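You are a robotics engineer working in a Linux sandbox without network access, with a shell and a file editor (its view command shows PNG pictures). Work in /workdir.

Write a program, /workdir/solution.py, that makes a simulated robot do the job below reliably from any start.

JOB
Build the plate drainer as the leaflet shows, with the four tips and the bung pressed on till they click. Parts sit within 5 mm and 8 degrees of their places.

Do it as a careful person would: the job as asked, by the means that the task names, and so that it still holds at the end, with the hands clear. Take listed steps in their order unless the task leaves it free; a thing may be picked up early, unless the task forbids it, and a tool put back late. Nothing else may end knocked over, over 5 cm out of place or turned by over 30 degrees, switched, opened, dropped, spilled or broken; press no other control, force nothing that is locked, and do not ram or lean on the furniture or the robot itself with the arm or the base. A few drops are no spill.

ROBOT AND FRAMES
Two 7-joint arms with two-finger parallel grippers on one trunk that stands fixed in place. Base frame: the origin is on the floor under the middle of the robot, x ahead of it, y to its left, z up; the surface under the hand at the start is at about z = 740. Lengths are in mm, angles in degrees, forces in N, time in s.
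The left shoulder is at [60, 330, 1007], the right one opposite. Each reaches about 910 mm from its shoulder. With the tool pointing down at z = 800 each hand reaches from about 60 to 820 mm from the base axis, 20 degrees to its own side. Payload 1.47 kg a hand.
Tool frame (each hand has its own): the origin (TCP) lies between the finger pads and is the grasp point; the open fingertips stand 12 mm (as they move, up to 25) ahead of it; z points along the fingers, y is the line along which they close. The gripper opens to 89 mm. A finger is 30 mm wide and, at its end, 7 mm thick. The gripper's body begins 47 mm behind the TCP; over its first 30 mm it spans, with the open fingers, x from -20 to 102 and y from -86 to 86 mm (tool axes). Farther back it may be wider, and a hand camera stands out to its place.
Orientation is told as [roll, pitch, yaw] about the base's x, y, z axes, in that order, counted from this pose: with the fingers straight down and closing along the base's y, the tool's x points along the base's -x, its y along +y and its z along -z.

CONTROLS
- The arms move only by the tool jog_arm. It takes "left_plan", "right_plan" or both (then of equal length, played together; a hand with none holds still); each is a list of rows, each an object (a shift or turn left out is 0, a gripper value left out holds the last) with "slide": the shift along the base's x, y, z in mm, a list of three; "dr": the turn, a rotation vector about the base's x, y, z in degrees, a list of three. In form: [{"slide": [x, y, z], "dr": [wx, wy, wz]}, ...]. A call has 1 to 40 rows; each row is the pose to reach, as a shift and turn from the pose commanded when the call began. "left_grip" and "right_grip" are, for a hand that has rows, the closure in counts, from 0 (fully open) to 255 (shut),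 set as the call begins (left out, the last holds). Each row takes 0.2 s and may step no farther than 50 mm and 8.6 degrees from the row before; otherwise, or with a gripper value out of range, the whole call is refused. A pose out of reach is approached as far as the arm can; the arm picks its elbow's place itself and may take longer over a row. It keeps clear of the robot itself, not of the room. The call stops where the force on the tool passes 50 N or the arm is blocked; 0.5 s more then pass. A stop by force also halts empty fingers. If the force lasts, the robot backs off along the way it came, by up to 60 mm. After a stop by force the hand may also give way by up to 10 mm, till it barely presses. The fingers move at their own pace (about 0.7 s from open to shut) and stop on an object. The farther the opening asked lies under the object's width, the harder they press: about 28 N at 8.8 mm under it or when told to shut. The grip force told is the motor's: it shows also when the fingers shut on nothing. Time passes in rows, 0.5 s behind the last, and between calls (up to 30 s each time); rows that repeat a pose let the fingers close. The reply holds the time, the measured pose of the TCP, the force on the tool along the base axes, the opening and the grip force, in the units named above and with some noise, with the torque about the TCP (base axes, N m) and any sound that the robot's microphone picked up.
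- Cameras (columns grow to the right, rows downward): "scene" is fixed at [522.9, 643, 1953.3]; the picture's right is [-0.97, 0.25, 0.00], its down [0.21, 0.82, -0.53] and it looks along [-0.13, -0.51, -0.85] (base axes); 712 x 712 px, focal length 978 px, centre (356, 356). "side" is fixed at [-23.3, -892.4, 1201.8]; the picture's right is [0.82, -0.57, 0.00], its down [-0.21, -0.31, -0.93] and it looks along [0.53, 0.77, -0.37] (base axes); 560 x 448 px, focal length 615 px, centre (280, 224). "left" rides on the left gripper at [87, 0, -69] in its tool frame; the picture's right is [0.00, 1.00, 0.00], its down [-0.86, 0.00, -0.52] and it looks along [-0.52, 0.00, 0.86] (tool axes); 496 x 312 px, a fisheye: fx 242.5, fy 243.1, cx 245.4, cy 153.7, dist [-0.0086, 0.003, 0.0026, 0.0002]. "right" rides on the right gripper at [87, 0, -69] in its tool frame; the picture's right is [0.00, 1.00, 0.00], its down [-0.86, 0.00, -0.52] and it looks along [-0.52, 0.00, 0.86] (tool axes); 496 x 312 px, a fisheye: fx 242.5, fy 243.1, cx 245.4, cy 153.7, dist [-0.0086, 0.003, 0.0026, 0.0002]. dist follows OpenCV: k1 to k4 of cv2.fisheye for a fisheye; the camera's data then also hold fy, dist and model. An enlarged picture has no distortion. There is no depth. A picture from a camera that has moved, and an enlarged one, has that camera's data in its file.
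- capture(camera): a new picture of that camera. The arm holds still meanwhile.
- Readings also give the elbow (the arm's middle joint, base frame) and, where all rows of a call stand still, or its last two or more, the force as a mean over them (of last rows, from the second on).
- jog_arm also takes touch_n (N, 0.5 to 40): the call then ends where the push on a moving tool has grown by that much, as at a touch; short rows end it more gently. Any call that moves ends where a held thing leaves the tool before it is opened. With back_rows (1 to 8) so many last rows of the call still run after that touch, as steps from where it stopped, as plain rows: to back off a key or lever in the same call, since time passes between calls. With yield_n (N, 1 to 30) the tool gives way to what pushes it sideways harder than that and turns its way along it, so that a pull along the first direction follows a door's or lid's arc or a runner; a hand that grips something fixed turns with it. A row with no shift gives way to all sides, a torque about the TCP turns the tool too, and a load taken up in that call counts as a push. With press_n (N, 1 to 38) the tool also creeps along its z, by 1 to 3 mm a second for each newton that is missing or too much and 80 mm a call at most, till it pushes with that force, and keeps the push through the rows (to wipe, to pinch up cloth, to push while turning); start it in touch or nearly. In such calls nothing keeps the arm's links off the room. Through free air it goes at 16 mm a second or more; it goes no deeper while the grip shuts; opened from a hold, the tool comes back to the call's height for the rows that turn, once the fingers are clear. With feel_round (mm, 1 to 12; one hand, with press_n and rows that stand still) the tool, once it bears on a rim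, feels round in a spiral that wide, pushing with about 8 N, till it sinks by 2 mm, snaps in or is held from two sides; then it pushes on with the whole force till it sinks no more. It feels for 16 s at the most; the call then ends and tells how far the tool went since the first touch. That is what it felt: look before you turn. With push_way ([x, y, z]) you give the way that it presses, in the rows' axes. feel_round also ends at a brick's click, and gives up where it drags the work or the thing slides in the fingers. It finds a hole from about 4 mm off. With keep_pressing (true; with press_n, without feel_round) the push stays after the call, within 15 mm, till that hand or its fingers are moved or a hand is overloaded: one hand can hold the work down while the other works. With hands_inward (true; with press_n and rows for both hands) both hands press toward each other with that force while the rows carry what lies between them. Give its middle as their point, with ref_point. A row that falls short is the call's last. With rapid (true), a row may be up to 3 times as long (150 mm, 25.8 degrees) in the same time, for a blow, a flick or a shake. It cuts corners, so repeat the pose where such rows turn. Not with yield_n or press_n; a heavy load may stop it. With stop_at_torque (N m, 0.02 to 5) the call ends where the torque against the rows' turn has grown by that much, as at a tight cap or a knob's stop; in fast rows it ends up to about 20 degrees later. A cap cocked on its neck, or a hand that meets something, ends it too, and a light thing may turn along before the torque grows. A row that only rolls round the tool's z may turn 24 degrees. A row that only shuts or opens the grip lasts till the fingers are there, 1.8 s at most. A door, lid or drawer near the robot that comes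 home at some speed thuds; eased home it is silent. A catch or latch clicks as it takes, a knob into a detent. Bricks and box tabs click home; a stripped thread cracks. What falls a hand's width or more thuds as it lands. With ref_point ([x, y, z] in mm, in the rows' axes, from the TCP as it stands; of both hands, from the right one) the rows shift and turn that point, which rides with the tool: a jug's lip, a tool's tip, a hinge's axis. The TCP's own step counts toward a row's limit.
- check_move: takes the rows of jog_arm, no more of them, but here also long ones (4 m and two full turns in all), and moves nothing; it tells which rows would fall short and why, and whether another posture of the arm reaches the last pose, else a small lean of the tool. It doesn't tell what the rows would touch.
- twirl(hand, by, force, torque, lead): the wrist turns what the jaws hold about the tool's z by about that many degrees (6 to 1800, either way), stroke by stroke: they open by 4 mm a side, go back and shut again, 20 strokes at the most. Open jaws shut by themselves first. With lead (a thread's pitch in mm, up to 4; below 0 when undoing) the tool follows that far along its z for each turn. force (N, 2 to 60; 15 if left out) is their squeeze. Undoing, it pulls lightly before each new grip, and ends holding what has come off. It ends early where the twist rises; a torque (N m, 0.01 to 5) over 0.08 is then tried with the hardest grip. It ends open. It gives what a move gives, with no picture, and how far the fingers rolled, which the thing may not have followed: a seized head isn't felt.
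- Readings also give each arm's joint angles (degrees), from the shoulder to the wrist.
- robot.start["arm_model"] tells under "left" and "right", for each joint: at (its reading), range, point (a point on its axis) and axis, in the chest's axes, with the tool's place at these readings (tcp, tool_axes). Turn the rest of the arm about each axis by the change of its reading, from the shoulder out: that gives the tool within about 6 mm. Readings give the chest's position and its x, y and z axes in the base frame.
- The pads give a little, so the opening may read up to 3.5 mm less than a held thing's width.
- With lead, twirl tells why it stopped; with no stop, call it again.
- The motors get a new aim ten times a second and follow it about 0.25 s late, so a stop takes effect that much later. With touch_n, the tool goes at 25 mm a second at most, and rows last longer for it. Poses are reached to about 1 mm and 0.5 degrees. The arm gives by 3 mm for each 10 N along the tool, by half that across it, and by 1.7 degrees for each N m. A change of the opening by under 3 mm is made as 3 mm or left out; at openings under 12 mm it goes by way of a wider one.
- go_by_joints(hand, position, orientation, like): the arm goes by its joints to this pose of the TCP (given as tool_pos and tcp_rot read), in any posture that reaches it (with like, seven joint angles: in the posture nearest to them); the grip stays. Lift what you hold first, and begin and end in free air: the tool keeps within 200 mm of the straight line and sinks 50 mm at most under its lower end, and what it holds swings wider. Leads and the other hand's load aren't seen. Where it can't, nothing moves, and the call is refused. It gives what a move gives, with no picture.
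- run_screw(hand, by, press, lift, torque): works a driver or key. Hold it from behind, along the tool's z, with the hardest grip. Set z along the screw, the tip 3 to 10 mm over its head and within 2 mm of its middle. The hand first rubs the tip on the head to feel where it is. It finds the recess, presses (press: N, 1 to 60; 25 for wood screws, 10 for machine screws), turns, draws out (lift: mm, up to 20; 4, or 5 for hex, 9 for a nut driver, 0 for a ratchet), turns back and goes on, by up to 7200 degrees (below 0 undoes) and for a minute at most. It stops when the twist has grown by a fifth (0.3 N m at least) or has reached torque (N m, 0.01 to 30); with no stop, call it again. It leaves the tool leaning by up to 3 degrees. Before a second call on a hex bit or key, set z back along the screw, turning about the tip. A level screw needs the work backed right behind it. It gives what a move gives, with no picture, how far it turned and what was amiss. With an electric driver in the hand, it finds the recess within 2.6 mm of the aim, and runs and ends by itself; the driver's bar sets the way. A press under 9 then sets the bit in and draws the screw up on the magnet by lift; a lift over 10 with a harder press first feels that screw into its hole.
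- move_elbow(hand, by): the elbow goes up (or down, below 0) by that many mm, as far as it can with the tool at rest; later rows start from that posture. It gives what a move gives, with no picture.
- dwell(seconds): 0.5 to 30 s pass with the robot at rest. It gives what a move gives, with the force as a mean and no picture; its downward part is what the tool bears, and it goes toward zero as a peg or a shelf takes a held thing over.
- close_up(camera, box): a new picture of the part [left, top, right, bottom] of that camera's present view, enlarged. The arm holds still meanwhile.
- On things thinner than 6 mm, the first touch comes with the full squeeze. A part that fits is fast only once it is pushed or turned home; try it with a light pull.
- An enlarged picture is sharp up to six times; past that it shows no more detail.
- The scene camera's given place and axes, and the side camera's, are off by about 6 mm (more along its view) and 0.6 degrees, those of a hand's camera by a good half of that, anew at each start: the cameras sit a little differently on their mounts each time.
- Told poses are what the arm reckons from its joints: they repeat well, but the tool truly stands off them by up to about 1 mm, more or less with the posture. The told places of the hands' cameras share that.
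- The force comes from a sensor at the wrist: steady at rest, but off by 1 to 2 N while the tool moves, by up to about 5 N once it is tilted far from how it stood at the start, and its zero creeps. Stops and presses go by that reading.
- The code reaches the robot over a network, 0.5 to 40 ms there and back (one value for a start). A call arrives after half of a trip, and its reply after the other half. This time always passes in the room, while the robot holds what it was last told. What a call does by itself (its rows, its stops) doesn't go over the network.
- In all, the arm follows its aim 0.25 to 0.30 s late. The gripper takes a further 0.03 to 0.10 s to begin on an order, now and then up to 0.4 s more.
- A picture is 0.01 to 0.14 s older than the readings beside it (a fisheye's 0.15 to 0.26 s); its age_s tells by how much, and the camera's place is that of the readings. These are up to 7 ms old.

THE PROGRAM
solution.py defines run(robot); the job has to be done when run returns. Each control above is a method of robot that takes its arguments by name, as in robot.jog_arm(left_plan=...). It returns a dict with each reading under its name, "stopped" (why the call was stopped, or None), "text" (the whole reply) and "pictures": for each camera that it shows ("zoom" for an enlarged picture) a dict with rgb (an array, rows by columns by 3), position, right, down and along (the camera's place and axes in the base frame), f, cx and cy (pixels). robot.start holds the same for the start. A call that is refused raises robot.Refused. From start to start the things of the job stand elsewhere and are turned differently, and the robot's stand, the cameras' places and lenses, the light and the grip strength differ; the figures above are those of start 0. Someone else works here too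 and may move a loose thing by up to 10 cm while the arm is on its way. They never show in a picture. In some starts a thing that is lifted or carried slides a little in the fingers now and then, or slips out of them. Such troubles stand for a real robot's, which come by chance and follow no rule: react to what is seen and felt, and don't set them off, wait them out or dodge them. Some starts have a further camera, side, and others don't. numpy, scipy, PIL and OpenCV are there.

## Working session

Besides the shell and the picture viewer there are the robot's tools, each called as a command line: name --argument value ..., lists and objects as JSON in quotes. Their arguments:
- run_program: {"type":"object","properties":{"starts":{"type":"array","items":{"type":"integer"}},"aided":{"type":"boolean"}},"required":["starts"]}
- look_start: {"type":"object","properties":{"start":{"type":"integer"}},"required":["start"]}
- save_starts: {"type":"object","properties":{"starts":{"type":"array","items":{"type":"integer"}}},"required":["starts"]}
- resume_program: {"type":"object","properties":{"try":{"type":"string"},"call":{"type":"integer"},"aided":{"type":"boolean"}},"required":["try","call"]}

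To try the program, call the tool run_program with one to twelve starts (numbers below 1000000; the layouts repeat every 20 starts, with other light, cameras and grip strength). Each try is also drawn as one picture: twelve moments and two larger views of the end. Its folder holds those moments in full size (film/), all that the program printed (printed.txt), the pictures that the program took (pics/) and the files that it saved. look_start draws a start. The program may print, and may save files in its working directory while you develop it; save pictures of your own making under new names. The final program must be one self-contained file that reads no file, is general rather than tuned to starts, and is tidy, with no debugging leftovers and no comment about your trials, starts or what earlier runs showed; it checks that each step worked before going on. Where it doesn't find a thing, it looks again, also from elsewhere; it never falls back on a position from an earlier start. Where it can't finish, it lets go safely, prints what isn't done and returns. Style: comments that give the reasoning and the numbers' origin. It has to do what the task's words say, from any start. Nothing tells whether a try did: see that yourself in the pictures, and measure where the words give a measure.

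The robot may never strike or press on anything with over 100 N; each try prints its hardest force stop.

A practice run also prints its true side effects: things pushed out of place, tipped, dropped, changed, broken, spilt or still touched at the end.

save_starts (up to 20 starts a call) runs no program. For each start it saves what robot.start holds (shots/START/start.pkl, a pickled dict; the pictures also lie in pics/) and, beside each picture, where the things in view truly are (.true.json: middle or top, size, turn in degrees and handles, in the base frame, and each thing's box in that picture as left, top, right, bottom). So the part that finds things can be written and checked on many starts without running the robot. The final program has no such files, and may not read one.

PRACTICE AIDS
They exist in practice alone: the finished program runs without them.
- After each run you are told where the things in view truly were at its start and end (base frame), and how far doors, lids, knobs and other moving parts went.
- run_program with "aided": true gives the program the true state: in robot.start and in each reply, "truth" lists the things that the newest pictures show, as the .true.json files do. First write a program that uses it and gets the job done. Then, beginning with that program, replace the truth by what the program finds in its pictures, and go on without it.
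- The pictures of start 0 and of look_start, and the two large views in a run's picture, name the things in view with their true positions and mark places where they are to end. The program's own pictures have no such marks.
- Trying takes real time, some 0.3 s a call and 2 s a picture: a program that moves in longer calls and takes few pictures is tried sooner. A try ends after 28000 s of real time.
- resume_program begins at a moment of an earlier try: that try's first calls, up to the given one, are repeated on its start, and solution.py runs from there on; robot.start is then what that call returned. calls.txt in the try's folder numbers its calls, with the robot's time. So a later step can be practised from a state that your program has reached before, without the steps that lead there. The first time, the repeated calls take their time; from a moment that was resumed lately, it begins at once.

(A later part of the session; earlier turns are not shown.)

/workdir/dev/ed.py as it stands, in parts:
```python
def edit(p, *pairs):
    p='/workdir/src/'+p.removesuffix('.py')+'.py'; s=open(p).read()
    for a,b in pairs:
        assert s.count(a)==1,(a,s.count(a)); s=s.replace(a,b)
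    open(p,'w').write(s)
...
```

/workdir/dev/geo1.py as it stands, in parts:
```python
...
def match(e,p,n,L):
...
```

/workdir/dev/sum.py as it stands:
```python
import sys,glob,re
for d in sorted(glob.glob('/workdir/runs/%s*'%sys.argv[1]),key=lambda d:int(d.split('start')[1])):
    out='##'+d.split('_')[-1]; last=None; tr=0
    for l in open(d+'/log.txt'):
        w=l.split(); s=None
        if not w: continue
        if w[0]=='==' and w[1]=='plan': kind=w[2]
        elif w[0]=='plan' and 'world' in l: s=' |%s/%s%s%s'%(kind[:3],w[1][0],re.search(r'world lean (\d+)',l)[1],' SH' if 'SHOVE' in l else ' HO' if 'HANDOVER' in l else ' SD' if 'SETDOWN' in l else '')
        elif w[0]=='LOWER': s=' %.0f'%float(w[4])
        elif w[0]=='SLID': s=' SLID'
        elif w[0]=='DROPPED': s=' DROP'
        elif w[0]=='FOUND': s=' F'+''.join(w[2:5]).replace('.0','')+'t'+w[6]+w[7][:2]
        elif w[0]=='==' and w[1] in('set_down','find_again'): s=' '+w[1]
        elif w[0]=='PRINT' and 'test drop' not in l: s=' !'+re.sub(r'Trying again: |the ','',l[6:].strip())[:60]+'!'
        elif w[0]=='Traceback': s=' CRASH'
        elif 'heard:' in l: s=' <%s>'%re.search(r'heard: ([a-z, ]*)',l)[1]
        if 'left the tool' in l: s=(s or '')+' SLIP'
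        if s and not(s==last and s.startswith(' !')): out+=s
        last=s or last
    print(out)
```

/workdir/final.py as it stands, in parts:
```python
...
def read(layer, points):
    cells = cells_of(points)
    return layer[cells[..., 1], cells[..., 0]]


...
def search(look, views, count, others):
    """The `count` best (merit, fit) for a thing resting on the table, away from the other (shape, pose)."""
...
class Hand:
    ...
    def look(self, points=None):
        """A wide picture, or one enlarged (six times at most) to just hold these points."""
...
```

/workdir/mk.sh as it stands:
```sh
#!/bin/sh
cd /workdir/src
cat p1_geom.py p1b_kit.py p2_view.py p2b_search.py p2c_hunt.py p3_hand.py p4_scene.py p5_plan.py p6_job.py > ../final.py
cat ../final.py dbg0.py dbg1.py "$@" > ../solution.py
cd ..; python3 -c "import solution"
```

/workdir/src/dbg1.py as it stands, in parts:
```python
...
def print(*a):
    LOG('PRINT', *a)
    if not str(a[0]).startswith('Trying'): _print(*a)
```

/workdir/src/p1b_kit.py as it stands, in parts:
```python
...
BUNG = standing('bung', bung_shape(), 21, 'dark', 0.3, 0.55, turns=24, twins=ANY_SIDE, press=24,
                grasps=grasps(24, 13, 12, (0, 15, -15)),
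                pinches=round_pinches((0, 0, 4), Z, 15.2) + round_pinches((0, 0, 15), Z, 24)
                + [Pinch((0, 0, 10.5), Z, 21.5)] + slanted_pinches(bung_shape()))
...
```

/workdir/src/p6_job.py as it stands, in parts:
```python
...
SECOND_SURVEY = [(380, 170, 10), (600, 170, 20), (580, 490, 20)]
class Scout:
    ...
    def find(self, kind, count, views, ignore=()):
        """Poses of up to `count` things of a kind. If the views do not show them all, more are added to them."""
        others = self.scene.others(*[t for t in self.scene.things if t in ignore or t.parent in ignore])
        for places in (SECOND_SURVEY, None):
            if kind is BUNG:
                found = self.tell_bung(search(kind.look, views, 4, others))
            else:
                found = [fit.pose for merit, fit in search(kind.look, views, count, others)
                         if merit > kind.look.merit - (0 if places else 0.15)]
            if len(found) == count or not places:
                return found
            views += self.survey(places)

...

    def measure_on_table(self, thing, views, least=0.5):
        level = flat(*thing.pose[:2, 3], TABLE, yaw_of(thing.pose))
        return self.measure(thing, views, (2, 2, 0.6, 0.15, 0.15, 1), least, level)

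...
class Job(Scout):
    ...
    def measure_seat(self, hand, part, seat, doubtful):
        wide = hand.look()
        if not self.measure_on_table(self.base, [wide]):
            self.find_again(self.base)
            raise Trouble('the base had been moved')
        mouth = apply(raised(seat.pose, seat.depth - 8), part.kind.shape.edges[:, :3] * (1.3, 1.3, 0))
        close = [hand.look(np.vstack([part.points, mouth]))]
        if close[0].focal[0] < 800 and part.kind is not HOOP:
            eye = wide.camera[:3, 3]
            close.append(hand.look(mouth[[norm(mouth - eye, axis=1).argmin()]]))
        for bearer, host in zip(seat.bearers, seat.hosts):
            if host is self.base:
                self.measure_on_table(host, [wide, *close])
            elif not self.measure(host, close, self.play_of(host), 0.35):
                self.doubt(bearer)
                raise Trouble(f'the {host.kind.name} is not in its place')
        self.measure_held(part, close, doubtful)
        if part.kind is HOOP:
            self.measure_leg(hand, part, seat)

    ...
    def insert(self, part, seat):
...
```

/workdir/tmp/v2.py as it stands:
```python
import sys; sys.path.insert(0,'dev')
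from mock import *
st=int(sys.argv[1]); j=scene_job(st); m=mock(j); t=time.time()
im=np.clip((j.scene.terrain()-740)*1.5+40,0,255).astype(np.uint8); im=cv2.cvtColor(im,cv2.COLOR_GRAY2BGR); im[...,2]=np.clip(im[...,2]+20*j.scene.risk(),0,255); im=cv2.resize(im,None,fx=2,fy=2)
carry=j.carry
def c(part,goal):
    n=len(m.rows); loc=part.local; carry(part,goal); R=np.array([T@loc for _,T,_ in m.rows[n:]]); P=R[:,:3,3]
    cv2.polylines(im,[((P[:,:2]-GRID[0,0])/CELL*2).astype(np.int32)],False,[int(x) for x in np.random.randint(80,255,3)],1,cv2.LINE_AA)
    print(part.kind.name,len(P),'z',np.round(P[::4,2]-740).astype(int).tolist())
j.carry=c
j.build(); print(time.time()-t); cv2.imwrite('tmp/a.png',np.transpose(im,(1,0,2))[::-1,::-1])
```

```bash
cd /workdir; cat > tmp/edit.py <<'E'
import sys; sys.path.insert(0,'dev'); from ed import *
edit('p6_job',
("""        if not self.measure_on_table(self.base, [wide]):
""","""        if not self.measure_on_table(self.base, [wide], 0.5 if part.tries == 1 else 0.35):  # the part hides much of it
"""),
("""        for places in (SECOND_SURVEY, None):
            if kind is BUNG:""","""        least = kind.look.merit - 0.35 * bool(ignore)  # one that is sought anew has parts all over it
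        for places in (SECOND_SURVEY, None):
            if kind is BUNG:"""),
("""                found = [fit.pose for merit, fit in search(kind.look, views, count, others)
                         if merit > kind.look.merit - (0 if places else 0.15)]
""","""                found = [fit.pose for merit, fit in search(kind.look, views, count, others)
                         if merit > least - (0 if places else 0.15)]
"""),
("def measure_on_table(self, thing, views, least=0.5):","def measure_on_table(self, thing, views, least):"),
("                self.measure_on_table(host, [wide, *close])\n","                self.measure_on_table(host, [wide, *close], 0.35)\n"))
E
python3 tmp/edit.py; grep -n "self.find(" src/p6_job.py; sed -n '/    def find_base/,/    def calibrate/p;/    def find_missing/,/    def around/p' src/p6_job.py; sed -n '/^def stand_of/,/^def /p;/^KIT/,$p' src/p1b_kit.py | cut -c1-150| head -24; cat > tmp/st.py <<'E'
import glob,re,collections,numpy as np
D=collections.defaultdict(list); S=collections.defaultdict(list)
for f in sorted(glob.glob('runs/02[48]_*/log.txt')+glob.glob('runs/031_*/log.txt')):
    tag='';last={}; planned=False
    L=open(f).read().split('\n')
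    for i,l in enumerate(L):
        if l.startswith('== plan'): planned=True
        m=re.match(r'\s+look v(\d+) (\w+) (.*)',l)
        if m: tag=m[3].strip(); continue
        m=re.match(r'\s+fit ([a-z ]+) \[([\d, ]+)\] sup ([\d.]+) n (\d+)',l)
        if m and planned and m[1]!='base' and 'stand' not in m[1]:
            key=(m[1],tag,m[2])
            if key not in last: last[key]=1; D[m[1],tag].append((float(m[3]),int(m[4]),f[5:-8].replace('start','')))
        m=re.match(r'\s+search (\w+) ([\d.]+) (.*)',l)
        if m and not planned: S[m[1],m[2]].append((f[5:-8].replace('start',''),[float(x) for x in re.findall(r"'([-\d.]+)/",m[3])]))
for k,v in sorted(D.items()):
    v.sort(); print(k,len(v),'med %.2f'%v[len(v)//2][0],'minseen',min(x[1] for x in v),[(a,c) for a,b,c in v[:4]])
for k,v in S.items():
    w=sorted((min(m),n) for n,m in v if m); print(k,len(v),'med %.2f'%w[len(w)//2][0],w[:4])
E
python3 tmp/st.py
```

```text
185:            for T in self.find(kind, missing, views) if missing else ():
211:        found = self.find(thing.kind, 1, self.survey(SURVEY), [thing])
    def find_base(self, hand):
        """From above the table's middle, else from nearer and farther and to either side."""
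        for x, y in ((470, 60), (400, -120), (580, 0), (470, 250)):
            self.fly(hand, hand.within_reach(tool_pose((x, y * hand.side, 1030), 0, 15)))
            view = hand.look()
            for _, fit in search(BASE.look, [view], 1, []):
                fit = Fit(BASE.shape, fit.pose, [view], (4, 4, 4, 0.6, 0.6, 1))
                if fit.support > 0.6:
                    return flat(*fit.pose[:2, 3], TABLE, yaw_of(fit.pose)), view
        raise Trouble('the base was not found')

    def calibrate(self, hand):
    def find_missing(self, views):
        """Search for all of the kit that is not known yet: big things first, as they hide the small ones."""
        for kind, count, part, slots in KIT:
            missing = count - sum(thing.kind is kind for thing in self.scene.things)
            for T in self.find(kind, missing, views) if missing else ():
                thing = Thing(kind, T)
                self.scene.things += [thing] + [Thing(part, flat(x, y, STAND_FLOOR), thing) for x, y in slots]
        self.scene.map_table(views)

    def around(self, thing):
KIT = [(LEAFLET, 1, None, ()), (RAIL, 2, None, ()), (HOLDER, 1, None, ()),
       stand(HOOP, (56, 100, 27), [(0, 34 * (k - 2.5)) for k in range(6)], 27, 'wood', 0.5, 1.2),
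       stand(PRONG, (20, 90, 24.7), [(0, 44 * (k - 1.5)) for k in range(4)], 24.7, 'wood', 0.6, 1.2),
       stand(DIVIDER, (32, 30, 22.4), [(0, -18), (0, 18)], 105, 'grey', 0.75, 1.1),
       (BUNG, 1, None, ()), (TIP, 4, None, ())]
('bung', 'insert bung') 77 med 0.80 minseen 55 [(0.64, '024_25'), (0.64, '028_3'), (0.67, '031_55'), (0.68, '024_28')]
('bung', 'inspect') 35 med 0.59 minseen 166 [(0.47, '024_27'), (0.5, '024_20'), (0.5, '024_30'), (0.51, '028_3')]
('bung', 'pick bung') 72 med 0.89 minseen 78 [(0.72, '028_3'), (0.75, '028_3'), (0.79, '024_31'), (0.8, '024_26')]
('divider', 'hand_over divider') 6 med 0.92 minseen 221 [(0.89, '024_30'), (0.9, '024_30'), (0.91, '031_42'), (0.92, '028_36')]
('divider', 'insert divider') 142 med 0.93 minseen 84 [(0.79, '028_35'), (0.81, '028_35'), (0.83, '028_35'), (0.84, '024_25')]
('divider', 'inspect') 35 med 0.62 minseen 298 [(0.47, '028_3'), (0.51, '024_51'), (0.54, '028_39'), (0.54, '028_52')]
('divider', 'pick divider') 82 med 0.94 minseen 104 [(0.7, '024_25'), (0.74, '024_25'), (0.77, '028_35'), (0.79, '028_52')]
('divider', 'shove divider') 6 med 0.95 minseen 112 [(0.79, '031_42'), (0.92, '031_42'), (0.92, '031_42'), (0.95, '031_42')]
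('holder', 'insert divider') 74 med 0.88 minseen 213 [(0.77, '028_103'), (0.79, '028_103'), (0.82, '024_51'), (0.83, '028_3')]
('holder', 'insert holder') 73 med 0.90 minseen 148 [(0.8, '024_25'), (0.82, '024_25'), (0.82, '024_44'), (0.83, '024_22')]
('holder', 'inspect') 35 med 0.70 minseen 497 [(0.62, '028_39'), (0.66, '028_3'), (0.66, '028_35'), (0.67, '028_38')]
('holder', 'pick holder') 84 med 0.93 minseen 122 [(0.22, '031_59'), (0.25, '031_58'), (0.27, '031_55'), (0.29, '031_48')]
('hoop', 'hand_over hoop') 4 med 0.83 minseen 168 [(0.81, '028_36'), (0.82, '028_36'), (0.83, '031_54'), (0.85, '031_54')]
('hoop', 'insert hoop') 438 med 0.83 minseen 80 [(0.54, '028_52'), (0.65, '024_20'), (0.66, '024_20'), (0.68, '024_22')]
('hoop', 'inspect') 35 med 0.54 minseen 366 [(0.45, '024_51'), (0.45, '028_35'), (0.45, '024_27'), (0.47, '028_39')]
('hoop', 'pick hoop') 224 med 0.87 minseen 84 [(0.09, '028_36'), (0.51, '028_36'), (0.58, '028_36'), (0.6, '028_36')]
('prong', 'insert prong') 288 med 0.90 minseen 58 [(0.83, '024_51'), (0.84, '031_45'), (0.84, '024_25'), (0.84, '028_35')]
('prong', 'insert tip') 159 med 0.86 minseen 23 [(0.65, '031_59'), (0.68, '024_51'), (0.7, '028_37'), (0.7, '031_42')]
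('prong', 'inspect') 35 med 0.64 minseen 147 [(0.53, '024_27'), (0.55, '028_39'), (0.56, '024_64'), (0.57, '028_53')]
('prong', 'pick prong') 144 med 0.91 minseen 70 [(0.78, '028_35'), (0.8, '024_20'), (0.8, '024_51'), (0.8, '031_59')]
('rail', 'hand_over rail') 2 med 0.93 minseen 425 [(0.9, '031_54'), (0.93, '031_54')]
('rail', 'insert hoop') 453 med 0.93 minseen 74 [(0.73, '024_31'), (0.79, '024_31'), (0.81, '028_103'), (0.81, '024_31')]
('rail', 'insert rail') 148 med 0.95 minseen 174 [(0.28, '028_36'), (0.43, '028_36'), (0.59, '028_36'), (0.89, '031_48')]
('rail', 'inspect') 35 med 0.74 minseen 805 [(0.61, '024_51'), (0.65, '028_3'), (0.68, '024_31'), (0.69, '024_27')]
('rail', 'pick rail') 180 med 0.97 minseen 111 [(0.52, '031_48'), (0.52, '031_59'), (0.53, '028_53'), (0.55, '031_58')]
('tip', 'hand_over tip') 8 med 0.85 minseen 137 [(0.63, '031_59'), (0.68, '031_59'), (0.75, '024_30'), (0.78, '024_30')]
('tip', 'insert tip') 312 med 0.85 minseen 46 [(0.06, '031_59'), (0.07, '031_59'), (0.1, '031_59'), (0.12, '031_59')]
('tip', 'inspect') 35 med 0.61 minseen 101 [(0.42, '028_53'), (0.44, '031_56'), (0.45, '024_27'), (0.45, '024_25')]
('tip', 'pick tip') 304 med 0.92 minseen 31 [(0.11, '031_56'), (0.76, '031_36'), (0.78, '024_44'), (0.8, '024_30')]
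('grey', '16.3') 74 med 1.77 [(1.38, '024_22'), (1.44, '031_45'), (1.45, '031_42'), (1.45, '031_45')]
('grey', '1') 36 med 1.46 [(1.33, '028_103'), (1.37, '024_64'), (1.37, '031_42'), (1.38, '024_22')]
('wood', '21.3') 36 med 1.61 [(1.42, '024_22'), (1.44, '031_58'), (1.49, '028_103'), (1.49, '028_39')]
('teal', '87.3') 36 med 1.55 [(1.35, '024_22'), (1.4, '031_36'), (1.4, '031_42'), (1.42, '028_36')]
('wood', '27') 36 med 1.53 [(1.38, '028_103'), (1.46, '028_3'), (1.47, '024_20'), (1.47, '024_22')]
('wood', '24.7') 36 med 1.48 [(1.35, '031_58'), (1.37, '024_44'), (1.38, '028_35'), (1.39, '024_27')]
('grey', '105') 36 med 1.27 [(1.15, '031_54'), (1.16, '031_48'), (1.16, '031_58'), (1.18, '028_53')]
('dark', '21') 37 med 0.62 [(0.42, '031_48'), (0.42, '031_58'), (0.43, '028_41'), (0.47, '031_45')]
('teal', '15.3') 36 med 1.21 [(1.09, '028_53'), (1.1, '031_48'), (1.11, '024_30'), (1.11, '028_3')]
```

```bash
cd /workdir; ./mk.sh; timeout 550 python3 tmp/v2.py 1 2>&1 | tail -2; rm -rf src_bak_031; cp -r src src_bak_031
```

```text
divider 21 z [15, 37, 40, 91, 109, 110]
11.529616832733154
```

run_program --starts '[59,60,61,62,65,66,67,68,69,70,71,72]'

```text
start 59: the program ran to its end; ended at 749 s after 602 calls; force stops 0; side effects: none; picture: runs/032_start59/film.png
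truly, at the start (base frame, mm): drip base middle [502.0, -95.0, 754.0], turned -89.0 degrees; hoop rail middle [283.0, -26.0, 751.0], turned -88.0 degrees; hoop rail middle [314.0, -295.0, 751.0], turned 114.0 degrees; plate hoop middle [432.0, 193.0, 798.0], turned 2.0 degrees; plate hoop middle [466.0, 194.0, 798.0], turned 2.0 degrees; plate hoop middle [500.0, 195.0, 798.0], turned 2.0 degrees; plate hoop middle [534.0, 197.0, 798.0], turned 2.0 degrees; plate hoop middle [568.0, 198.0, 798.0], turned 2.0 degrees; plate hoop middle [602.0, 199.0, 798.0], turned 2.0 degrees; glass prong middle [438.0, -307.0, 801.0], turned -90.0 degrees; glass prong middle [482.0, -308.0, 801.0], turned -90.0 degrees; glass prong middle [526.0, -308.0, 801.0], turned -90.0 degrees; glass prong middle [570.0, -308.0, 801.0], turned -90.0 degrees; cutlery holder middle [545.0, -446.0, 784.0], turned 68.0 degrees; cutlery divider middle [401.0, -401.0, 795.0], turned -89.0 degrees; cutlery divider middle [437.0, -400.0, 795.0], turned -89.0 degrees
truly, at the end (base frame, mm): drip base middle [502.0, -95.0, 754.0], turned -89.0 degrees; hoop rail middle [504.0, -57.0, 758.0], turned -89.0 degrees; hoop rail middle [420.0, -58.0, 758.0], turned 91.0 degrees; plate hoop middle [463.0, -132.0, 801.0], turned 91.0 degrees; plate hoop middle [463.0, -102.0, 801.0], turned 91.0 degrees; plate hoop middle [462.0, -72.0, 801.0], turned 91.0 degrees; plate hoop middle [462.0, -44.0, 801.0], turned 91.0 degrees; plate hoop middle [461.0, -12.0, 801.0], turned 91.0 degrees; plate hoop middle [461.0, 18.0, 801.0], turned 91.0 degrees; glass prong middle [571.0, -154.0, 804.0], turned -73.0 degrees; glass prong middle [570.0, -90.0, 804.0], turned -59.0 degrees; glass prong middle [570.0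, -26.0, 804.0], turned -59.0 degrees; glass prong middle [568.0, 38.0, 804.0], turned -59.0 degrees; cutlery holder middle [469.0, -212.0, 791.0], turned 91.0 degrees; cutlery divider middle [484.0, -213.0, 802.0], turned 90.0 degrees; cutlery divider middle [454.0, -213.0, 802.0], turned 91.0 degrees
The plate drainer is built.

start 60: the program ran to its end; ended at 743 s after 588 calls; force stops 0; side effects: none; picture: runs/032_start60/film.png
truly, at the start (base frame, mm): drip base middle [445.0, -97.0, 754.0], turned -85.0 degrees; hoop rail middle [281.0, 15.0, 751.0], turned -87.0 degrees; hoop rail middle [266.0, -236.0, 751.0], turned 107.0 degrees; plate hoop middle [333.0, 203.0, 798.0], turned -5.0 degrees; plate hoop middle [366.0, 201.0, 798.0], turned -5.0 degrees; plate hoop middle [400.0, 198.0, 798.0], turned -5.0 degrees; plate hoop middle [434.0, 195.0, 798.0], turned -5.0 degrees; plate hoop middle [468.0, 192.0, 798.0], turned -5.0 degrees; plate hoop middle [502.0, 190.0, 798.0], turned -5.0 degrees; glass prong middle [387.0, -320.0, 801.0], turned -88.0 degrees; glass prong middle [431.0, -319.0, 801.0], turned -88.0 degrees; glass prong middle [474.0, -317.0, 801.0], turned -88.0 degrees; glass prong middle [518.0, -316.0, 801.0], turned -88.0 degrees; cutlery holder middle [628.0, -349.0, 784.0], turned -64.0 degrees; cutlery divider middle [447.0, -400.0, 795.0], turned -93.0 degrees; cutlery divider middle [483.0, -402.0, 795.0], turned -93.0 degrees
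truly, at the end (base frame, mm): drip base middle [445.0, -97.0, 754.0], turned -85.0 degrees; hoop rail middle [445.0, -60.0, 758.0], turned -85.0 degrees; hoop rail middle [361.0, -66.0, 758.0], turned 95.0 degrees; plate hoop middle [402.0, -48.0, 801.0], turned -85.0 degrees; plate hoop middle [399.0, -18.0, 801.0], turned -85.0 degrees; plate hoop middle [397.0, 11.0, 801.0], turned -85.0 degrees; plate hoop middle [404.0, -77.0, 801.0], turned 95.0 degrees; plate hoop middle [406.0, -107.0, 801.0], turned 95.0 degrees; plate hoop middle [408.0, -137.0, 801.0], turned 95.0 degrees; glass prong middle [518.0, -151.0, 804.0], turned -69.0 degrees; glass prong middle [512.0, -88.0, 804.0], turned -56.0 degrees; glass prong middle [508.0, -24.0, 804.0], turned -55.0 degrees; glass prong middle [502.0, 40.0, 804.0], turned -56.0 degrees; cutlery holder middle [419.0, -216.0, 791.0], turned -85.0 degrees; cutlery divider middle [404.0, -218.0, 802.0], turned 95.0 degrees; cutlery divider middle [434.0, -214.0, 802.0], turned 95.0 degrees
The plate drainer is built.

start 61: the program ran to its end; ended at 754 s after 574 calls; force stops 0; side effects: none; picture: runs/032_start61/film.png
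truly, at the start (base frame, mm): drip base middle [437.0, 37.0, 754.0], turned -91.0 degrees; hoop rail middle [285.0, 153.0, 751.0], turned -91.0 degrees; hoop rail middle [273.0, -89.0, 751.0], turned -92.0 degrees; plate hoop middle [359.0, 275.0, 798.0], turned 3.0 degrees; plate hoop middle [393.0, 277.0, 798.0], turned 3.0 degrees; plate hoop middle [427.0, 278.0, 798.0], turned 3.0 degrees; plate hoop middle [460.0, 280.0, 798.0], turned 3.0 degrees; plate hoop middle [494.0, 281.0, 798.0], turned 3.0 degrees; plate hoop middle [528.0, 283.0, 798.0], turned 3.0 degrees; glass prong middle [362.0, -176.0, 801.0], turned -92.0 degrees; glass prong middle [406.0, -178.0, 801.0], turned -92.0 degrees; glass prong middle [449.0, -180.0, 801.0], turned -92.0 degrees; glass prong middle [493.0, -181.0, 801.0], turned -92.0 degrees; cutlery holder middle [620.0, -354.0, 784.0], turned 6.0 degrees; cutlery divider middle [492.0, -268.0, 795.0], turned -104.0 degrees; cutlery divider middle [527.0, -277.0, 795.0], turned -104.0 degrees
truly, at the end (base frame, mm): drip base middle [437.0, 37.0, 754.0], turned -91.0 degrees; hoop rail middle [440.0, 75.0, 758.0], turned -91.0 degrees; hoop rail middle [356.0, 75.0, 758.0], turned -91.0 degrees; plate hoop middle [398.0, 150.0, 801.0], turned -90.0 degrees; plate hoop middle [399.0, 120.0, 801.0], turned 89.0 degrees; plate hoop middle [398.0, 90.0, 801.0], turned 89.0 degrees; plate hoop middle [397.0, 60.0, 801.0], turned 90.0 degrees; plate hoop middle [397.0, 30.0, 801.0], turned 89.0 degrees; plate hoop middle [397.0, 0.0, 801.0], turned 90.0 degrees; glass prong middle [506.0, 168.0, 804.0], turned -75.0 degrees; glass prong middle [506.0, 104.0, 804.0], turned -91.0 degrees; glass prong middle [504.0, -24.0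, 804.0], turned -90.0 degrees; glass prong middle [505.0, 40.0, 804.0], turned -61.0 degrees; cutlery holder middle [400.0, -79.0, 791.0], turned 90.0 degrees; cutlery divider middle [385.0, -79.0, 802.0], turned -90.0 degrees; cutlery divider middle [414.0, -79.0, 802.0], turned -90.0 degrees
The plate drainer is built.

start 62: the program ran to its end; ended at 810 s after 606 calls; force stops 0; side effects: none; picture: runs/032_start62/film.png
truly, at the start (base frame, mm): drip base middle [583.0, -93.0, 754.0], turned -89.0 degrees; hoop rail middle [379.0, 16.0, 751.0], turned -93.0 degrees; hoop rail middle [354.0, -247.0, 751.0], turned -107.0 degrees; plate hoop middle [468.0, 151.0, 798.0], turned 7.0 degrees; plate hoop middle [502.0, 155.0, 798.0], turned 7.0 degrees; plate hoop middle [536.0, 159.0, 798.0], turned 7.0 degrees; plate hoop middle [570.0, 163.0, 798.0], turned 7.0 degrees; plate hoop middle [603.0, 167.0, 798.0], turned 7.0 degrees; plate hoop middle [637.0, 171.0, 798.0], turned 7.0 degrees; glass prong middle [502.0, -312.0, 801.0], turned -88.0 degrees; glass prong middle [546.0, -311.0, 801.0], turned -88.0 degrees; glass prong middle [590.0, -310.0, 801.0], turned -88.0 degrees; glass prong middle [634.0, -308.0, 801.0], turned -88.0 degrees; cutlery holder middle [744.0, -403.0, 784.0], turned -177.0 degrees; cutlery divider middle [458.0, -408.0, 795.0], turned -75.0 degrees; cutlery divider middle [493.0, -399.0, 795.0], turned -75.0 degrees
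truly, at the end (base frame, mm): drip base middle [583.0, -93.0, 754.0], turned -89.0 degrees; hoop rail middle [585.0, -55.0, 758.0], turned -89.0 degrees; hoop rail middle [501.0, -56.0, 758.0], turned -89.0 degrees; plate hoop middle [544.0, -130.0, 801.0], turned -89.0 degrees; plate hoop middle [543.0, -100.0, 801.0], turned 91.0 degrees; plate hoop middle [543.0, -70.0, 801.0], turned 90.0 degrees; plate hoop middle [544.0, -40.0, 801.0], turned 91.0 degrees; plate hoop middle [543.0, -12.0, 801.0], turned 91.0 degrees; plate hoop middle [543.0, 21.0, 801.0], turned 91.0 degrees; glass prong middle [650.0, -24.0, 804.0], turned -13.0 degrees; glass prong middle [652.0, -152.0, 804.0], turned -74.0 degrees; glass prong middle [651.0, -88.0, 804.0], turned -74.0 degrees; glass prong middle [650.0, 40.0, 804.0], turned -44.0 degrees; cutlery holder middle [549.0, -210.0, 791.0], turned -89.0 degrees; cutlery divider middle [534.0, -209.0, 802.0], turned 91.0 degrees; cutlery divider middle [565.0, -210.0, 802.0], turned 91.0 degrees
The plate drainer is built.

start 65: the program ran to its end; ended at 821 s after 632 calls; force stops 0; side effects: none; picture: runs/032_start65/film.png
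truly, at the start (base frame, mm): drip base middle [610.0, -20.0, 754.0], turned -79.0 degrees; hoop rail middle [436.0, 87.0, 751.0], turned -89.0 degrees; hoop rail middle [393.0, -202.0, 751.0], turned -76.0 degrees; plate hoop middle [508.0, 230.0, 798.0], turned 0.0 degrees; plate hoop middle [542.0, 230.0, 798.0], turned 0.0 degrees; plate hoop middle [576.0, 230.0, 798.0], turned 0.0 degrees; plate hoop middle [610.0, 230.0, 798.0], turned 0.0 degrees; plate hoop middle [644.0, 230.0, 798.0], turned 0.0 degrees; plate hoop middle [678.0, 230.0, 798.0], turned 0.0 degrees; glass prong middle [528.0, -244.0, 801.0], turned -86.0 degrees; glass prong middle [572.0, -241.0, 801.0], turned -86.0 degrees; glass prong middle [616.0, -238.0, 801.0], turned -86.0 degrees; glass prong middle [660.0, -235.0, 801.0], turned -86.0 degrees; cutlery holder middle [659.0, -352.0, 784.0], turned 177.0 degrees; cutlery divider middle [488.0, -351.0, 795.0], turned -70.0 degrees; cutlery divider middle [522.0, -339.0, 795.0], turned -70.0 degrees
truly, at the end (base frame, mm): drip base middle [610.0, -20.0, 754.0], turned -79.0 degrees; hoop rail middle [523.0, 2.0, 758.0], turned -79.0 degrees; hoop rail middle [605.0, 18.0, 758.0], turned -79.0 degrees; plate hoop middle [578.0, -64.0, 801.0], turned 101.0 degrees; plate hoop middle [572.0, -34.0, 801.0], turned 101.0 degrees; plate hoop middle [567.0, -5.0, 801.0], turned 101.0 degrees; plate hoop middle [562.0, 23.0, 801.0], turned 101.0 degrees; plate hoop middle [555.0, 56.0, 801.0], turned 101.0 degrees; plate hoop middle [550.0, 84.0, 801.0], turned 101.0 degrees; glass prong middle [652.0, 123.0, 804.0], turned -139.0 degrees; glass prong middle [676.0, -3.0, 804.0], turned -19.0 degrees; glass prong middle [688.0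, -66.0, 804.0], turned -19.0 degrees; glass prong middle [664.0, 60.0, 804.0], turned -49.0 degrees; cutlery holder middle [597.0, -141.0, 791.0], turned 101.0 degrees; cutlery divider middle [583.0, -145.0, 802.0], turned 101.0 degrees; cutlery divider middle [613.0, -138.0, 802.0], turned 101.0 degrees
The plate drainer is built.

start 66: the program ran to its end; ended at 779 s after 603 calls; force stops 0; side effects: none; picture: runs/032_start66/film.png
truly, at the start (base frame, mm): drip base middle [467.0, -6.0, 754.0], turned -92.0 degrees; hoop rail middle [323.0, 86.0, 751.0], turned -88.0 degrees; hoop rail middle [313.0, -157.0, 751.0], turned -84.0 degrees; plate hoop middle [408.0, 230.0, 798.0], turned 0.0 degrees; plate hoop middle [442.0, 230.0, 798.0], turned 0.0 degrees; plate hoop middle [476.0, 230.0, 798.0], turned 0.0 degrees; plate hoop middle [510.0, 230.0, 798.0], turned 0.0 degrees; plate hoop middle [544.0, 230.0, 798.0], turned 0.0 degrees; plate hoop middle [578.0, 230.0, 798.0], turned 0.0 degrees; glass prong middle [518.0, -207.0, 801.0], turned -93.0 degrees; glass prong middle [562.0, -210.0, 801.0], turned -93.0 degrees; glass prong middle [606.0, -212.0, 801.0], turned -93.0 degrees; glass prong middle [650.0, -214.0, 801.0], turned -93.0 degrees; cutlery holder middle [618.0, -345.0, 784.0], turned 86.0 degrees; cutlery divider middle [456.0, -336.0, 795.0], turned -56.0 degrees; cutlery divider middle [486.0, -316.0, 795.0], turned -56.0 degrees
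truly, at the end (base frame, mm): drip base middle [467.0, -6.0, 754.0], turned -92.0 degrees; hoop rail middle [387.0, 35.0, 758.0], turned -92.0 degrees; hoop rail middle [471.0, 32.0, 758.0], turned -92.0 degrees; plate hoop middle [432.0, 108.0, 801.0], turned 88.0 degrees; plate hoop middle [431.0, 78.0, 801.0], turned 88.0 degrees; plate hoop middle [430.0, 49.0, 801.0], turned 88.0 degrees; plate hoop middle [428.0, 19.0, 801.0], turned 88.0 degrees; plate hoop middle [427.0, -12.0, 801.0], turned 88.0 degrees; plate hoop middle [425.0, -44.0, 801.0], turned 88.0 degrees; glass prong middle [532.0, -69.0, 804.0], turned -77.0 degrees; glass prong middle [535.0, -4.0, 804.0], turned -77.0 degrees; glass prong middle [537.0, 59.0, 804.0], turned -62.0 degrees; glass prong middle [540.0, 123.0, 804.0], turned -48.0 degrees; cutlery holder middle [426.0, -121.0, 791.0], turned 88.0 degrees; cutlery divider middle [411.0, -121.0, 802.0], turned 88.0 degrees; cutlery divider middle [441.0, -122.0, 802.0], turned 88.0 degrees
The plate drainer is built.

start 67: the program ran to its end; ended at 760 s after 595 calls; force stops 0; side effects: none; picture: runs/032_start67/film.png
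truly, at the start (base frame, mm): drip base middle [446.0, 122.0, 754.0], turned -94.0 degrees; hoop rail middle [288.0, 229.0, 751.0], turned -83.0 degrees; hoop rail middle [272.0, -11.0, 751.0], turned -99.0 degrees; plate hoop middle [389.0, 394.0, 798.0], turned 2.0 degrees; plate hoop middle [423.0, 396.0, 798.0], turned 2.0 degrees; plate hoop middle [457.0, 397.0, 798.0], turned 2.0 degrees; plate hoop middle [491.0, 398.0, 798.0], turned 2.0 degrees; plate hoop middle [525.0, 400.0, 798.0], turned 2.0 degrees; plate hoop middle [559.0, 401.0, 798.0], turned 2.0 degrees; glass prong middle [402.0, -95.0, 801.0], turned -92.0 degrees; glass prong middle [446.0, -97.0, 801.0], turned -92.0 degrees; glass prong middle [490.0, -99.0, 801.0], turned -92.0 degrees; glass prong middle [534.0, -101.0, 801.0], turned -92.0 degrees; cutlery holder middle [540.0, -192.0, 784.0], turned -113.0 degrees; cutlery divider middle [313.0, -193.0, 795.0], turned -71.0 degrees; cutlery divider middle [347.0, -181.0, 795.0], turned -71.0 degrees
truly, at the end (base frame, mm): drip base middle [446.0, 122.0, 754.0], turned -94.0 degrees; hoop rail middle [451.0, 160.0, 758.0], turned -94.0 degrees; hoop rail middle [367.0, 165.0, 758.0], turned -94.0 degrees; plate hoop middle [414.0, 237.0, 801.0], turned -94.0 degrees; plate hoop middle [412.0, 207.0, 801.0], turned -94.0 degrees; plate hoop middle [410.0, 180.0, 801.0], turned -94.0 degrees; plate hoop middle [408.0, 148.0, 801.0], turned -93.0 degrees; plate hoop middle [406.0, 116.0, 801.0], turned -94.0 degrees; plate hoop middle [404.0, 88.0, 801.0], turned -94.0 degrees; glass prong middle [522.0, 250.0, 804.0], turned -63.0 degrees; glass prong middle [518.0, 186.0, 804.0], turned -79.0 degrees; glass prong middle [514.0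, 122.0, 804.0], turned -78.0 degrees; glass prong middle [510.0, 58.0, 804.0], turned -79.0 degrees; cutlery holder middle [402.0, 9.0, 791.0], turned -93.0 degrees; cutlery divider middle [417.0, 8.0, 802.0], turned -93.0 degrees; cutlery divider middle [387.0, 10.0, 802.0], turned -93.0 degrees
The plate drainer is built.

start 68: the program ran to its end; ended at 915 s after 721 calls; force stops 0; side effects: none; picture: runs/032_start68/film.png
truly, at the start (base frame, mm): drip base middle [440.0, 105.0, 754.0], turned -92.0 degrees; hoop rail middle [241.0, 185.0, 751.0], turned -89.0 degrees; hoop rail middle [264.0, -53.0, 751.0], turned 98.0 degrees; plate hoop middle [332.0, 362.0, 798.0], turned -5.0 degrees; plate hoop middle [366.0, 359.0, 798.0], turned -5.0 degrees; plate hoop middle [400.0, 356.0, 798.0], turned -5.0 degrees; plate hoop middle [434.0, 353.0, 798.0], turned -5.0 degrees; plate hoop middle [468.0, 350.0, 798.0], turned -5.0 degrees; plate hoop middle [501.0, 348.0, 798.0], turned -5.0 degrees; glass prong middle [341.0, -100.0, 801.0], turned -95.0 degrees; glass prong middle [385.0, -104.0, 801.0], turned -95.0 degrees; glass prong middle [429.0, -107.0, 801.0], turned -95.0 degrees; glass prong middle [473.0, -111.0, 801.0], turned -95.0 degrees; cutlery holder middle [517.0, -188.0, 784.0], turned 85.0 degrees; cutlery divider middle [367.0, -209.0, 795.0], turned -77.0 degrees; cutlery divider middle [402.0, -201.0, 795.0], turned -77.0 degrees
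truly, at the end (base frame, mm): drip base middle [440.0, 105.0, 754.0], turned -92.0 degrees; hoop rail middle [360.0, 146.0, 758.0], turned -92.0 degrees; hoop rail middle [444.0, 143.0, 758.0], turned -92.0 degrees; plate hoop middle [405.0, 220.0, 801.0], turned -92.0 degrees; plate hoop middle [404.0, 188.0, 801.0], turned -92.0 degrees; plate hoop middle [403.0, 160.0, 801.0], turned -92.0 degrees; plate hoop middle [402.0, 130.0, 801.0], turned -92.0 degrees; plate hoop middle [400.0, 102.0, 801.0], turned -92.0 degrees; plate hoop middle [399.0, 69.0, 801.0], turned -92.0 degrees; glass prong middle [506.0, 43.0, 804.0], turned -77.0 degrees; glass prong middle [509.0, 107.0, 804.0], turned -92.0 degrees; glass prong middle [511.0, 171.0, 804.0], turned -77.0 degrees; glass prong middle [513.0, 235.0, 804.0], turned -77.0 degrees; cutlery holder middle [401.0, -10.0, 791.0], turned 89.0 degrees; cutlery divider middle [386.0, -9.0, 802.0], turned -91.0 degrees; cutlery divider middle [416.0, -9.0, 802.0], turned -91.0 degrees
The plate drainer is built.

start 69: the program ran to its end; ended at 861 s after 667 calls; force stops 0; side effects: none; picture: runs/032_start69/film.png
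truly, at the start (base frame, mm): drip base middle [482.0, -49.0, 754.0], turned -87.0 degrees; hoop rail middle [320.0, 128.0, 751.0], turned -91.0 degrees; hoop rail middle [327.0, -134.0, 751.0], turned -84.0 degrees; plate hoop middle [435.0, 239.0, 798.0], turned 6.0 degrees; plate hoop middle [468.0, 243.0, 798.0], turned 6.0 degrees; plate hoop middle [502.0, 247.0, 798.0], turned 6.0 degrees; plate hoop middle [536.0, 251.0, 798.0], turned 6.0 degrees; plate hoop middle [570.0, 254.0, 798.0], turned 6.0 degrees; plate hoop middle [603.0, 258.0, 798.0], turned 6.0 degrees; glass prong middle [470.0, -265.0, 801.0], turned -87.0 degrees; glass prong middle [514.0, -262.0, 801.0], turned -87.0 degrees; glass prong middle [558.0, -259.0, 801.0], turned -87.0 degrees; glass prong middle [602.0, -257.0, 801.0], turned -87.0 degrees; cutlery holder middle [739.0, -304.0, 784.0], turned -50.0 degrees; cutlery divider middle [433.0, -344.0, 795.0], turned -77.0 degrees; cutlery divider middle [468.0, -335.0, 795.0], turned -77.0 degrees
truly, at the end (base frame, mm): drip base middle [482.0, -49.0, 754.0], turned -87.0 degrees; hoop rail middle [399.0, -15.0, 758.0], turned -87.0 degrees; hoop rail middle [482.0, -11.0, 758.0], turned -87.0 degrees; plate hoop middle [444.0, -88.0, 801.0], turned 93.0 degrees; plate hoop middle [443.0, -60.0, 801.0], turned 93.0 degrees; plate hoop middle [442.0, -28.0, 801.0], turned 93.0 degrees; plate hoop middle [439.0, 2.0, 801.0], turned 93.0 degrees; plate hoop middle [438.0, 32.0, 801.0], turned 93.0 degrees; plate hoop middle [436.0, 60.0, 801.0], turned 93.0 degrees; glass prong middle [554.0, -105.0, 804.0], turned -72.0 degrees; glass prong middle [550.0, -41.0, 804.0], turned -57.0 degrees; glass prong middle [546.0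, 23.0, 804.0], turned -57.0 degrees; glass prong middle [543.0, 87.0, 804.0], turned -42.0 degrees; cutlery holder middle [452.0, -167.0, 791.0], turned -87.0 degrees; cutlery divider middle [467.0, -166.0, 802.0], turned 93.0 degrees; cutlery divider middle [437.0, -168.0, 802.0], turned 93.0 degrees
The plate drainer is built.

start 70: the program ran to its end; ended at 721 s after 564 calls; force stops 0; side effects: none; picture: runs/032_start70/film.png
truly, at the start (base frame, mm): drip base middle [571.0, -8.0, 754.0], turned -91.0 degrees; hoop rail middle [373.0, 189.0, 751.0], turned 84.0 degrees; hoop rail middle [395.0, -162.0, 751.0], turned -96.0 degrees; plate hoop middle [465.0, 256.0, 798.0], turned 0.0 degrees; plate hoop middle [499.0, 256.0, 798.0], turned 0.0 degrees; plate hoop middle [533.0, 256.0, 798.0], turned 0.0 degrees; plate hoop middle [567.0, 256.0, 798.0], turned 0.0 degrees; plate hoop middle [601.0, 256.0, 798.0], turned 0.0 degrees; plate hoop middle [635.0, 255.0, 798.0], turned 0.0 degrees; glass prong middle [490.0, -206.0, 801.0], turned -94.0 degrees; glass prong middle [534.0, -210.0, 801.0], turned -94.0 degrees; glass prong middle [578.0, -213.0, 801.0], turned -94.0 degrees; glass prong middle [622.0, -217.0, 801.0], turned -94.0 degrees; cutlery holder middle [739.0, -280.0, 784.0], turned -92.0 degrees; cutlery divider middle [458.0, -297.0, 795.0], turned -99.0 degrees; cutlery divider middle [494.0, -302.0, 795.0], turned -99.0 degrees
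truly, at the end (base frame, mm): drip base middle [571.0, -8.0, 754.0], turned -91.0 degrees; hoop rail middle [489.0, 30.0, 758.0], turned 89.0 degrees; hoop rail middle [573.0, 30.0, 758.0], turned -91.0 degrees; plate hoop middle [530.0, -45.0, 801.0], turned 89.0 degrees; plate hoop middle [530.0, -15.0, 801.0], turned 89.0 degrees; plate hoop middle [531.0, 15.0, 801.0], turned 89.0 degrees; plate hoop middle [532.0, 45.0, 801.0], turned 89.0 degrees; plate hoop middle [532.0, 75.0, 801.0], turned 89.0 degrees; plate hoop middle [533.0, 105.0, 801.0], turned 89.0 degrees; glass prong middle [640.0, 123.0, 804.0], turned -31.0 degrees; glass prong middle [639.0, -5.0, 804.0], turned 0.0 degrees; glass prong middle [638.0, -69.0, 804.0], turned -76.0 degrees; glass prong middle [640.0, 59.0, 804.0], turned -45.0 degrees; cutlery holder middle [533.0, -124.0, 791.0], turned -91.0 degrees; cutlery divider middle [518.0, -123.0, 802.0], turned -91.0 degrees; cutlery divider middle [548.0, -124.0, 802.0], turned -90.0 degrees
The plate drainer is built.

start 71: the program ran to its end; ended at 864 s after 687 calls; force stops 0; side effects: none; picture: runs/032_start71/film.png
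truly, at the start (base frame, mm): drip base middle [469.0, -84.0, 754.0], turned 85.0 degrees; hoop rail middle [308.0, 24.0, 751.0], turned 88.0 degrees; hoop rail middle [318.0, -232.0, 751.0], turned -88.0 degrees; plate hoop middle [438.0, 174.0, 798.0], turned -3.0 degrees; plate hoop middle [472.0, 172.0, 798.0], turned -3.0 degrees; plate hoop middle [506.0, 170.0, 798.0], turned -3.0 degrees; plate hoop middle [540.0, 168.0, 798.0], turned -3.0 degrees; plate hoop middle [574.0, 166.0, 798.0], turned -3.0 degrees; plate hoop middle [608.0, 165.0, 798.0], turned -3.0 degrees; glass prong middle [456.0, -300.0, 801.0], turned -89.0 degrees; glass prong middle [500.0, -299.0, 801.0], turned -89.0 degrees; glass prong middle [544.0, -298.0, 801.0], turned -89.0 degrees; glass prong middle [588.0, -297.0, 801.0], turned -89.0 degrees; cutlery holder middle [558.0, -421.0, 784.0], turned -168.0 degrees; cutlery divider middle [380.0, -405.0, 795.0], turned -94.0 degrees; cutlery divider middle [416.0, -407.0, 795.0], turned -94.0 degrees
truly, at the end (base frame, mm): drip base middle [469.0, -84.0, 754.0], turned 85.0 degrees; hoop rail middle [548.0, -129.0, 758.0], turned 85.0 degrees; hoop rail middle [464.0, -121.0, 758.0], turned -95.0 degrees; plate hoop middle [499.0, -200.0, 801.0], turned -95.0 degrees; plate hoop middle [502.0, -168.0, 801.0], turned -95.0 degrees; plate hoop middle [504.0, -140.0, 801.0], turned 84.0 degrees; plate hoop middle [508.0, -110.0, 801.0], turned 84.0 degrees; plate hoop middle [510.0, -80.0, 801.0], turned 84.0 degrees; plate hoop middle [513.0, -50.0, 801.0], turned 85.0 degrees; glass prong middle [389.0, -209.0, 804.0], turned -44.0 degrees; glass prong middle [395.0, -145.0, 804.0], turned -65.0 degrees; glass prong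 middle [401.0, -82.0, 804.0], turned -50.0 degrees; glass prong middle [406.0, -18.0, 804.0], turned -69.0 degrees; cutlery holder middle [515.0, 29.0, 791.0], turned -96.0 degrees; cutlery divider middle [500.0, 29.0, 802.0], turned 85.0 degrees; cutlery divider middle [530.0, 28.0, 802.0], turned 84.0 degrees
The plate drainer is built.

start 72: the program ran to its end; ended at 866 s after 665 calls; force stops 0; side effects: none; picture: runs/032_start72/film.png
truly, at the start (base frame, mm): drip base middle [593.0, -40.0, 754.0], turned -90.0 degrees; hoop rail middle [433.0, 83.0, 751.0], turned -96.0 degrees; hoop rail middle [412.0, -255.0, 751.0], turned -91.0 degrees; plate hoop middle [555.0, 289.0, 798.0], turned -10.0 degrees; plate hoop middle [588.0, 283.0, 798.0], turned -10.0 degrees; plate hoop middle [622.0, 277.0, 798.0], turned -10.0 degrees; plate hoop middle [655.0, 272.0, 798.0], turned -10.0 degrees; plate hoop middle [689.0, 266.0, 798.0], turned -10.0 degrees; plate hoop middle [722.0, 260.0, 798.0], turned -10.0 degrees; glass prong middle [512.0, -244.0, 801.0], turned -90.0 degrees; glass prong middle [556.0, -245.0, 801.0], turned -90.0 degrees; glass prong middle [600.0, -245.0, 801.0], turned -90.0 degrees; glass prong middle [644.0, -245.0, 801.0], turned -90.0 degrees; cutlery holder middle [673.0, -353.0, 784.0], turned 142.0 degrees; cutlery divider middle [545.0, -332.0, 795.0], turned -63.0 degrees; cutlery divider middle [577.0, -316.0, 795.0], turned -63.0 degrees
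truly, at the end (base frame, mm): drip base middle [593.0, -40.0, 754.0], turned -90.0 degrees; hoop rail middle [596.0, -1.0, 758.0], turned -90.0 degrees; hoop rail middle [512.0, -1.0, 758.0], turned -90.0 degrees; plate hoop middle [554.0, -77.0, 801.0], turned -90.0 degrees; plate hoop middle [553.0, -47.0, 801.0], turned -90.0 degrees; plate hoop middle [554.0, -17.0, 801.0], turned -90.0 degrees; plate hoop middle [554.0, 12.0, 801.0], turned -90.0 degrees; plate hoop middle [554.0, 44.0, 801.0], turned -90.0 degrees; plate hoop middle [554.0, 73.0, 801.0], turned -90.0 degrees; glass prong middle [661.0, 93.0, 804.0], turned -90.0 degrees; glass prong middle [661.0, -35.0, 804.0], turned -14.0 degrees; glass prong middle [661.0, -100.0, 804.0], turned -90.0 degrees; glass prong middle [661.0, 29.0, 804.0], turned -45.0 degrees; cutlery holder middle [557.0, -156.0, 791.0], turned 90.0 degrees; cutlery divider middle [543.0, -157.0, 802.0], turned 90.0 degrees; cutlery divider middle [573.0, -157.0, 802.0], turned 90.0 degrees
The plate drainer is built.
```

```bash
cd /workdir; python3 dev/sum.py 032 > tmp/s.txt; awk '{print $1, gsub(/<snap>/,"")}' tmp/s.txt | tr '\n' ' '; echo; python3 - <<'E'
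import re
for l in open('/workdir/tmp/s.txt'):
    p=l.split('|'); odd=[x.strip()[:110] for x in p[1:] if re.search(r'SLIP|F\[|!(?!The)[a-z]|HO|SH|SD',x.replace('!The plate drainer is built.!','')) or len(re.findall(r'-?\d+',x))>5]
    print(p[0],odd)
E
```

```text
##start59 5 ##start60 5 ##start61 5 ##start62 5 ##start65 5 ##start66 5 ##start67 5 ##start68 5 ##start69 5 ##start70 5 ##start71 5 ##start72 5 
##start59  ['hoo/l0 SLIP SLIP !left hand did not arrive (stopped in row 5 (left hand): held! SLIP F[534,197,797]t0fa', 'div/r0 85 85 81 81 1 !The plate drainer is built.!']
##start60  []
##start61  []
##start62  ['tip/l12 !tip is not where it was.! F[765,226,749]t1st']
##start65  ['bun/r15 !bung is not where it was.! F[415,-318,750]t1st']
##start66  ['hol/r0 !holder is not where it was.! F[702,-371,784]t0st']
##start67  ['div/l0 SLIP SLIP !left hand did not arrive (stopped in row 5 (left hand): held! SLIP F[314,-192,795]t180fa']
##start68  ['rai/l0 SLIP SLIP !left hand did not arrive (stopped in row 21 (left hand): hel! SLIP F[425,144,758]t90fa', 'rai/r8 HO 16 0', 'hoo/l0 SLIP SLIP !left hand did not arrive (stopped in row 6 (left hand): held! SLIP F[433,353,796]t0fa', 'hoo/l0 14 14 14 7 7 7 F[404,115,813]t35fa', 'hoo/l31 HO -3']
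##start69  ['rai/r0 !rail had been moved.! F[318,72,751]t1st', 'hoo/l0 SLIP SLIP !left hand did not arrive (stopped in row 5 (left hand): held! SLIP F[569,254,796]t0fa', 'div/r0 90 90 90 3 3 3 !The plate drainer is built.!']
##start70  []
##start71  ['hoo/l0 SLIP SLIP !left hand did not arrive (stopped in row 7 (left hand): held! SLIP F[607,164,796]t3fa', 'div/r0 86 86 86 86 86 86 85 85 85 85 85 85 86 85 85 85 85 85 86 86 86 3 !The plate drainer is built.!']
##start72  ['hoo/l0 SLIP SLIP !left hand did not arrive (stopped in row 6 (left hand): held! SLIP F[688,264,796]t0st', 'hoo/l0 SLIP SLIP !left hand did not arrive (stopped in row 6 (left hand): held! SLIP F[721,258,796]t0st', 'div/r0 89 89 89 82 79 77 -1 !The plate drainer is built.!']
```

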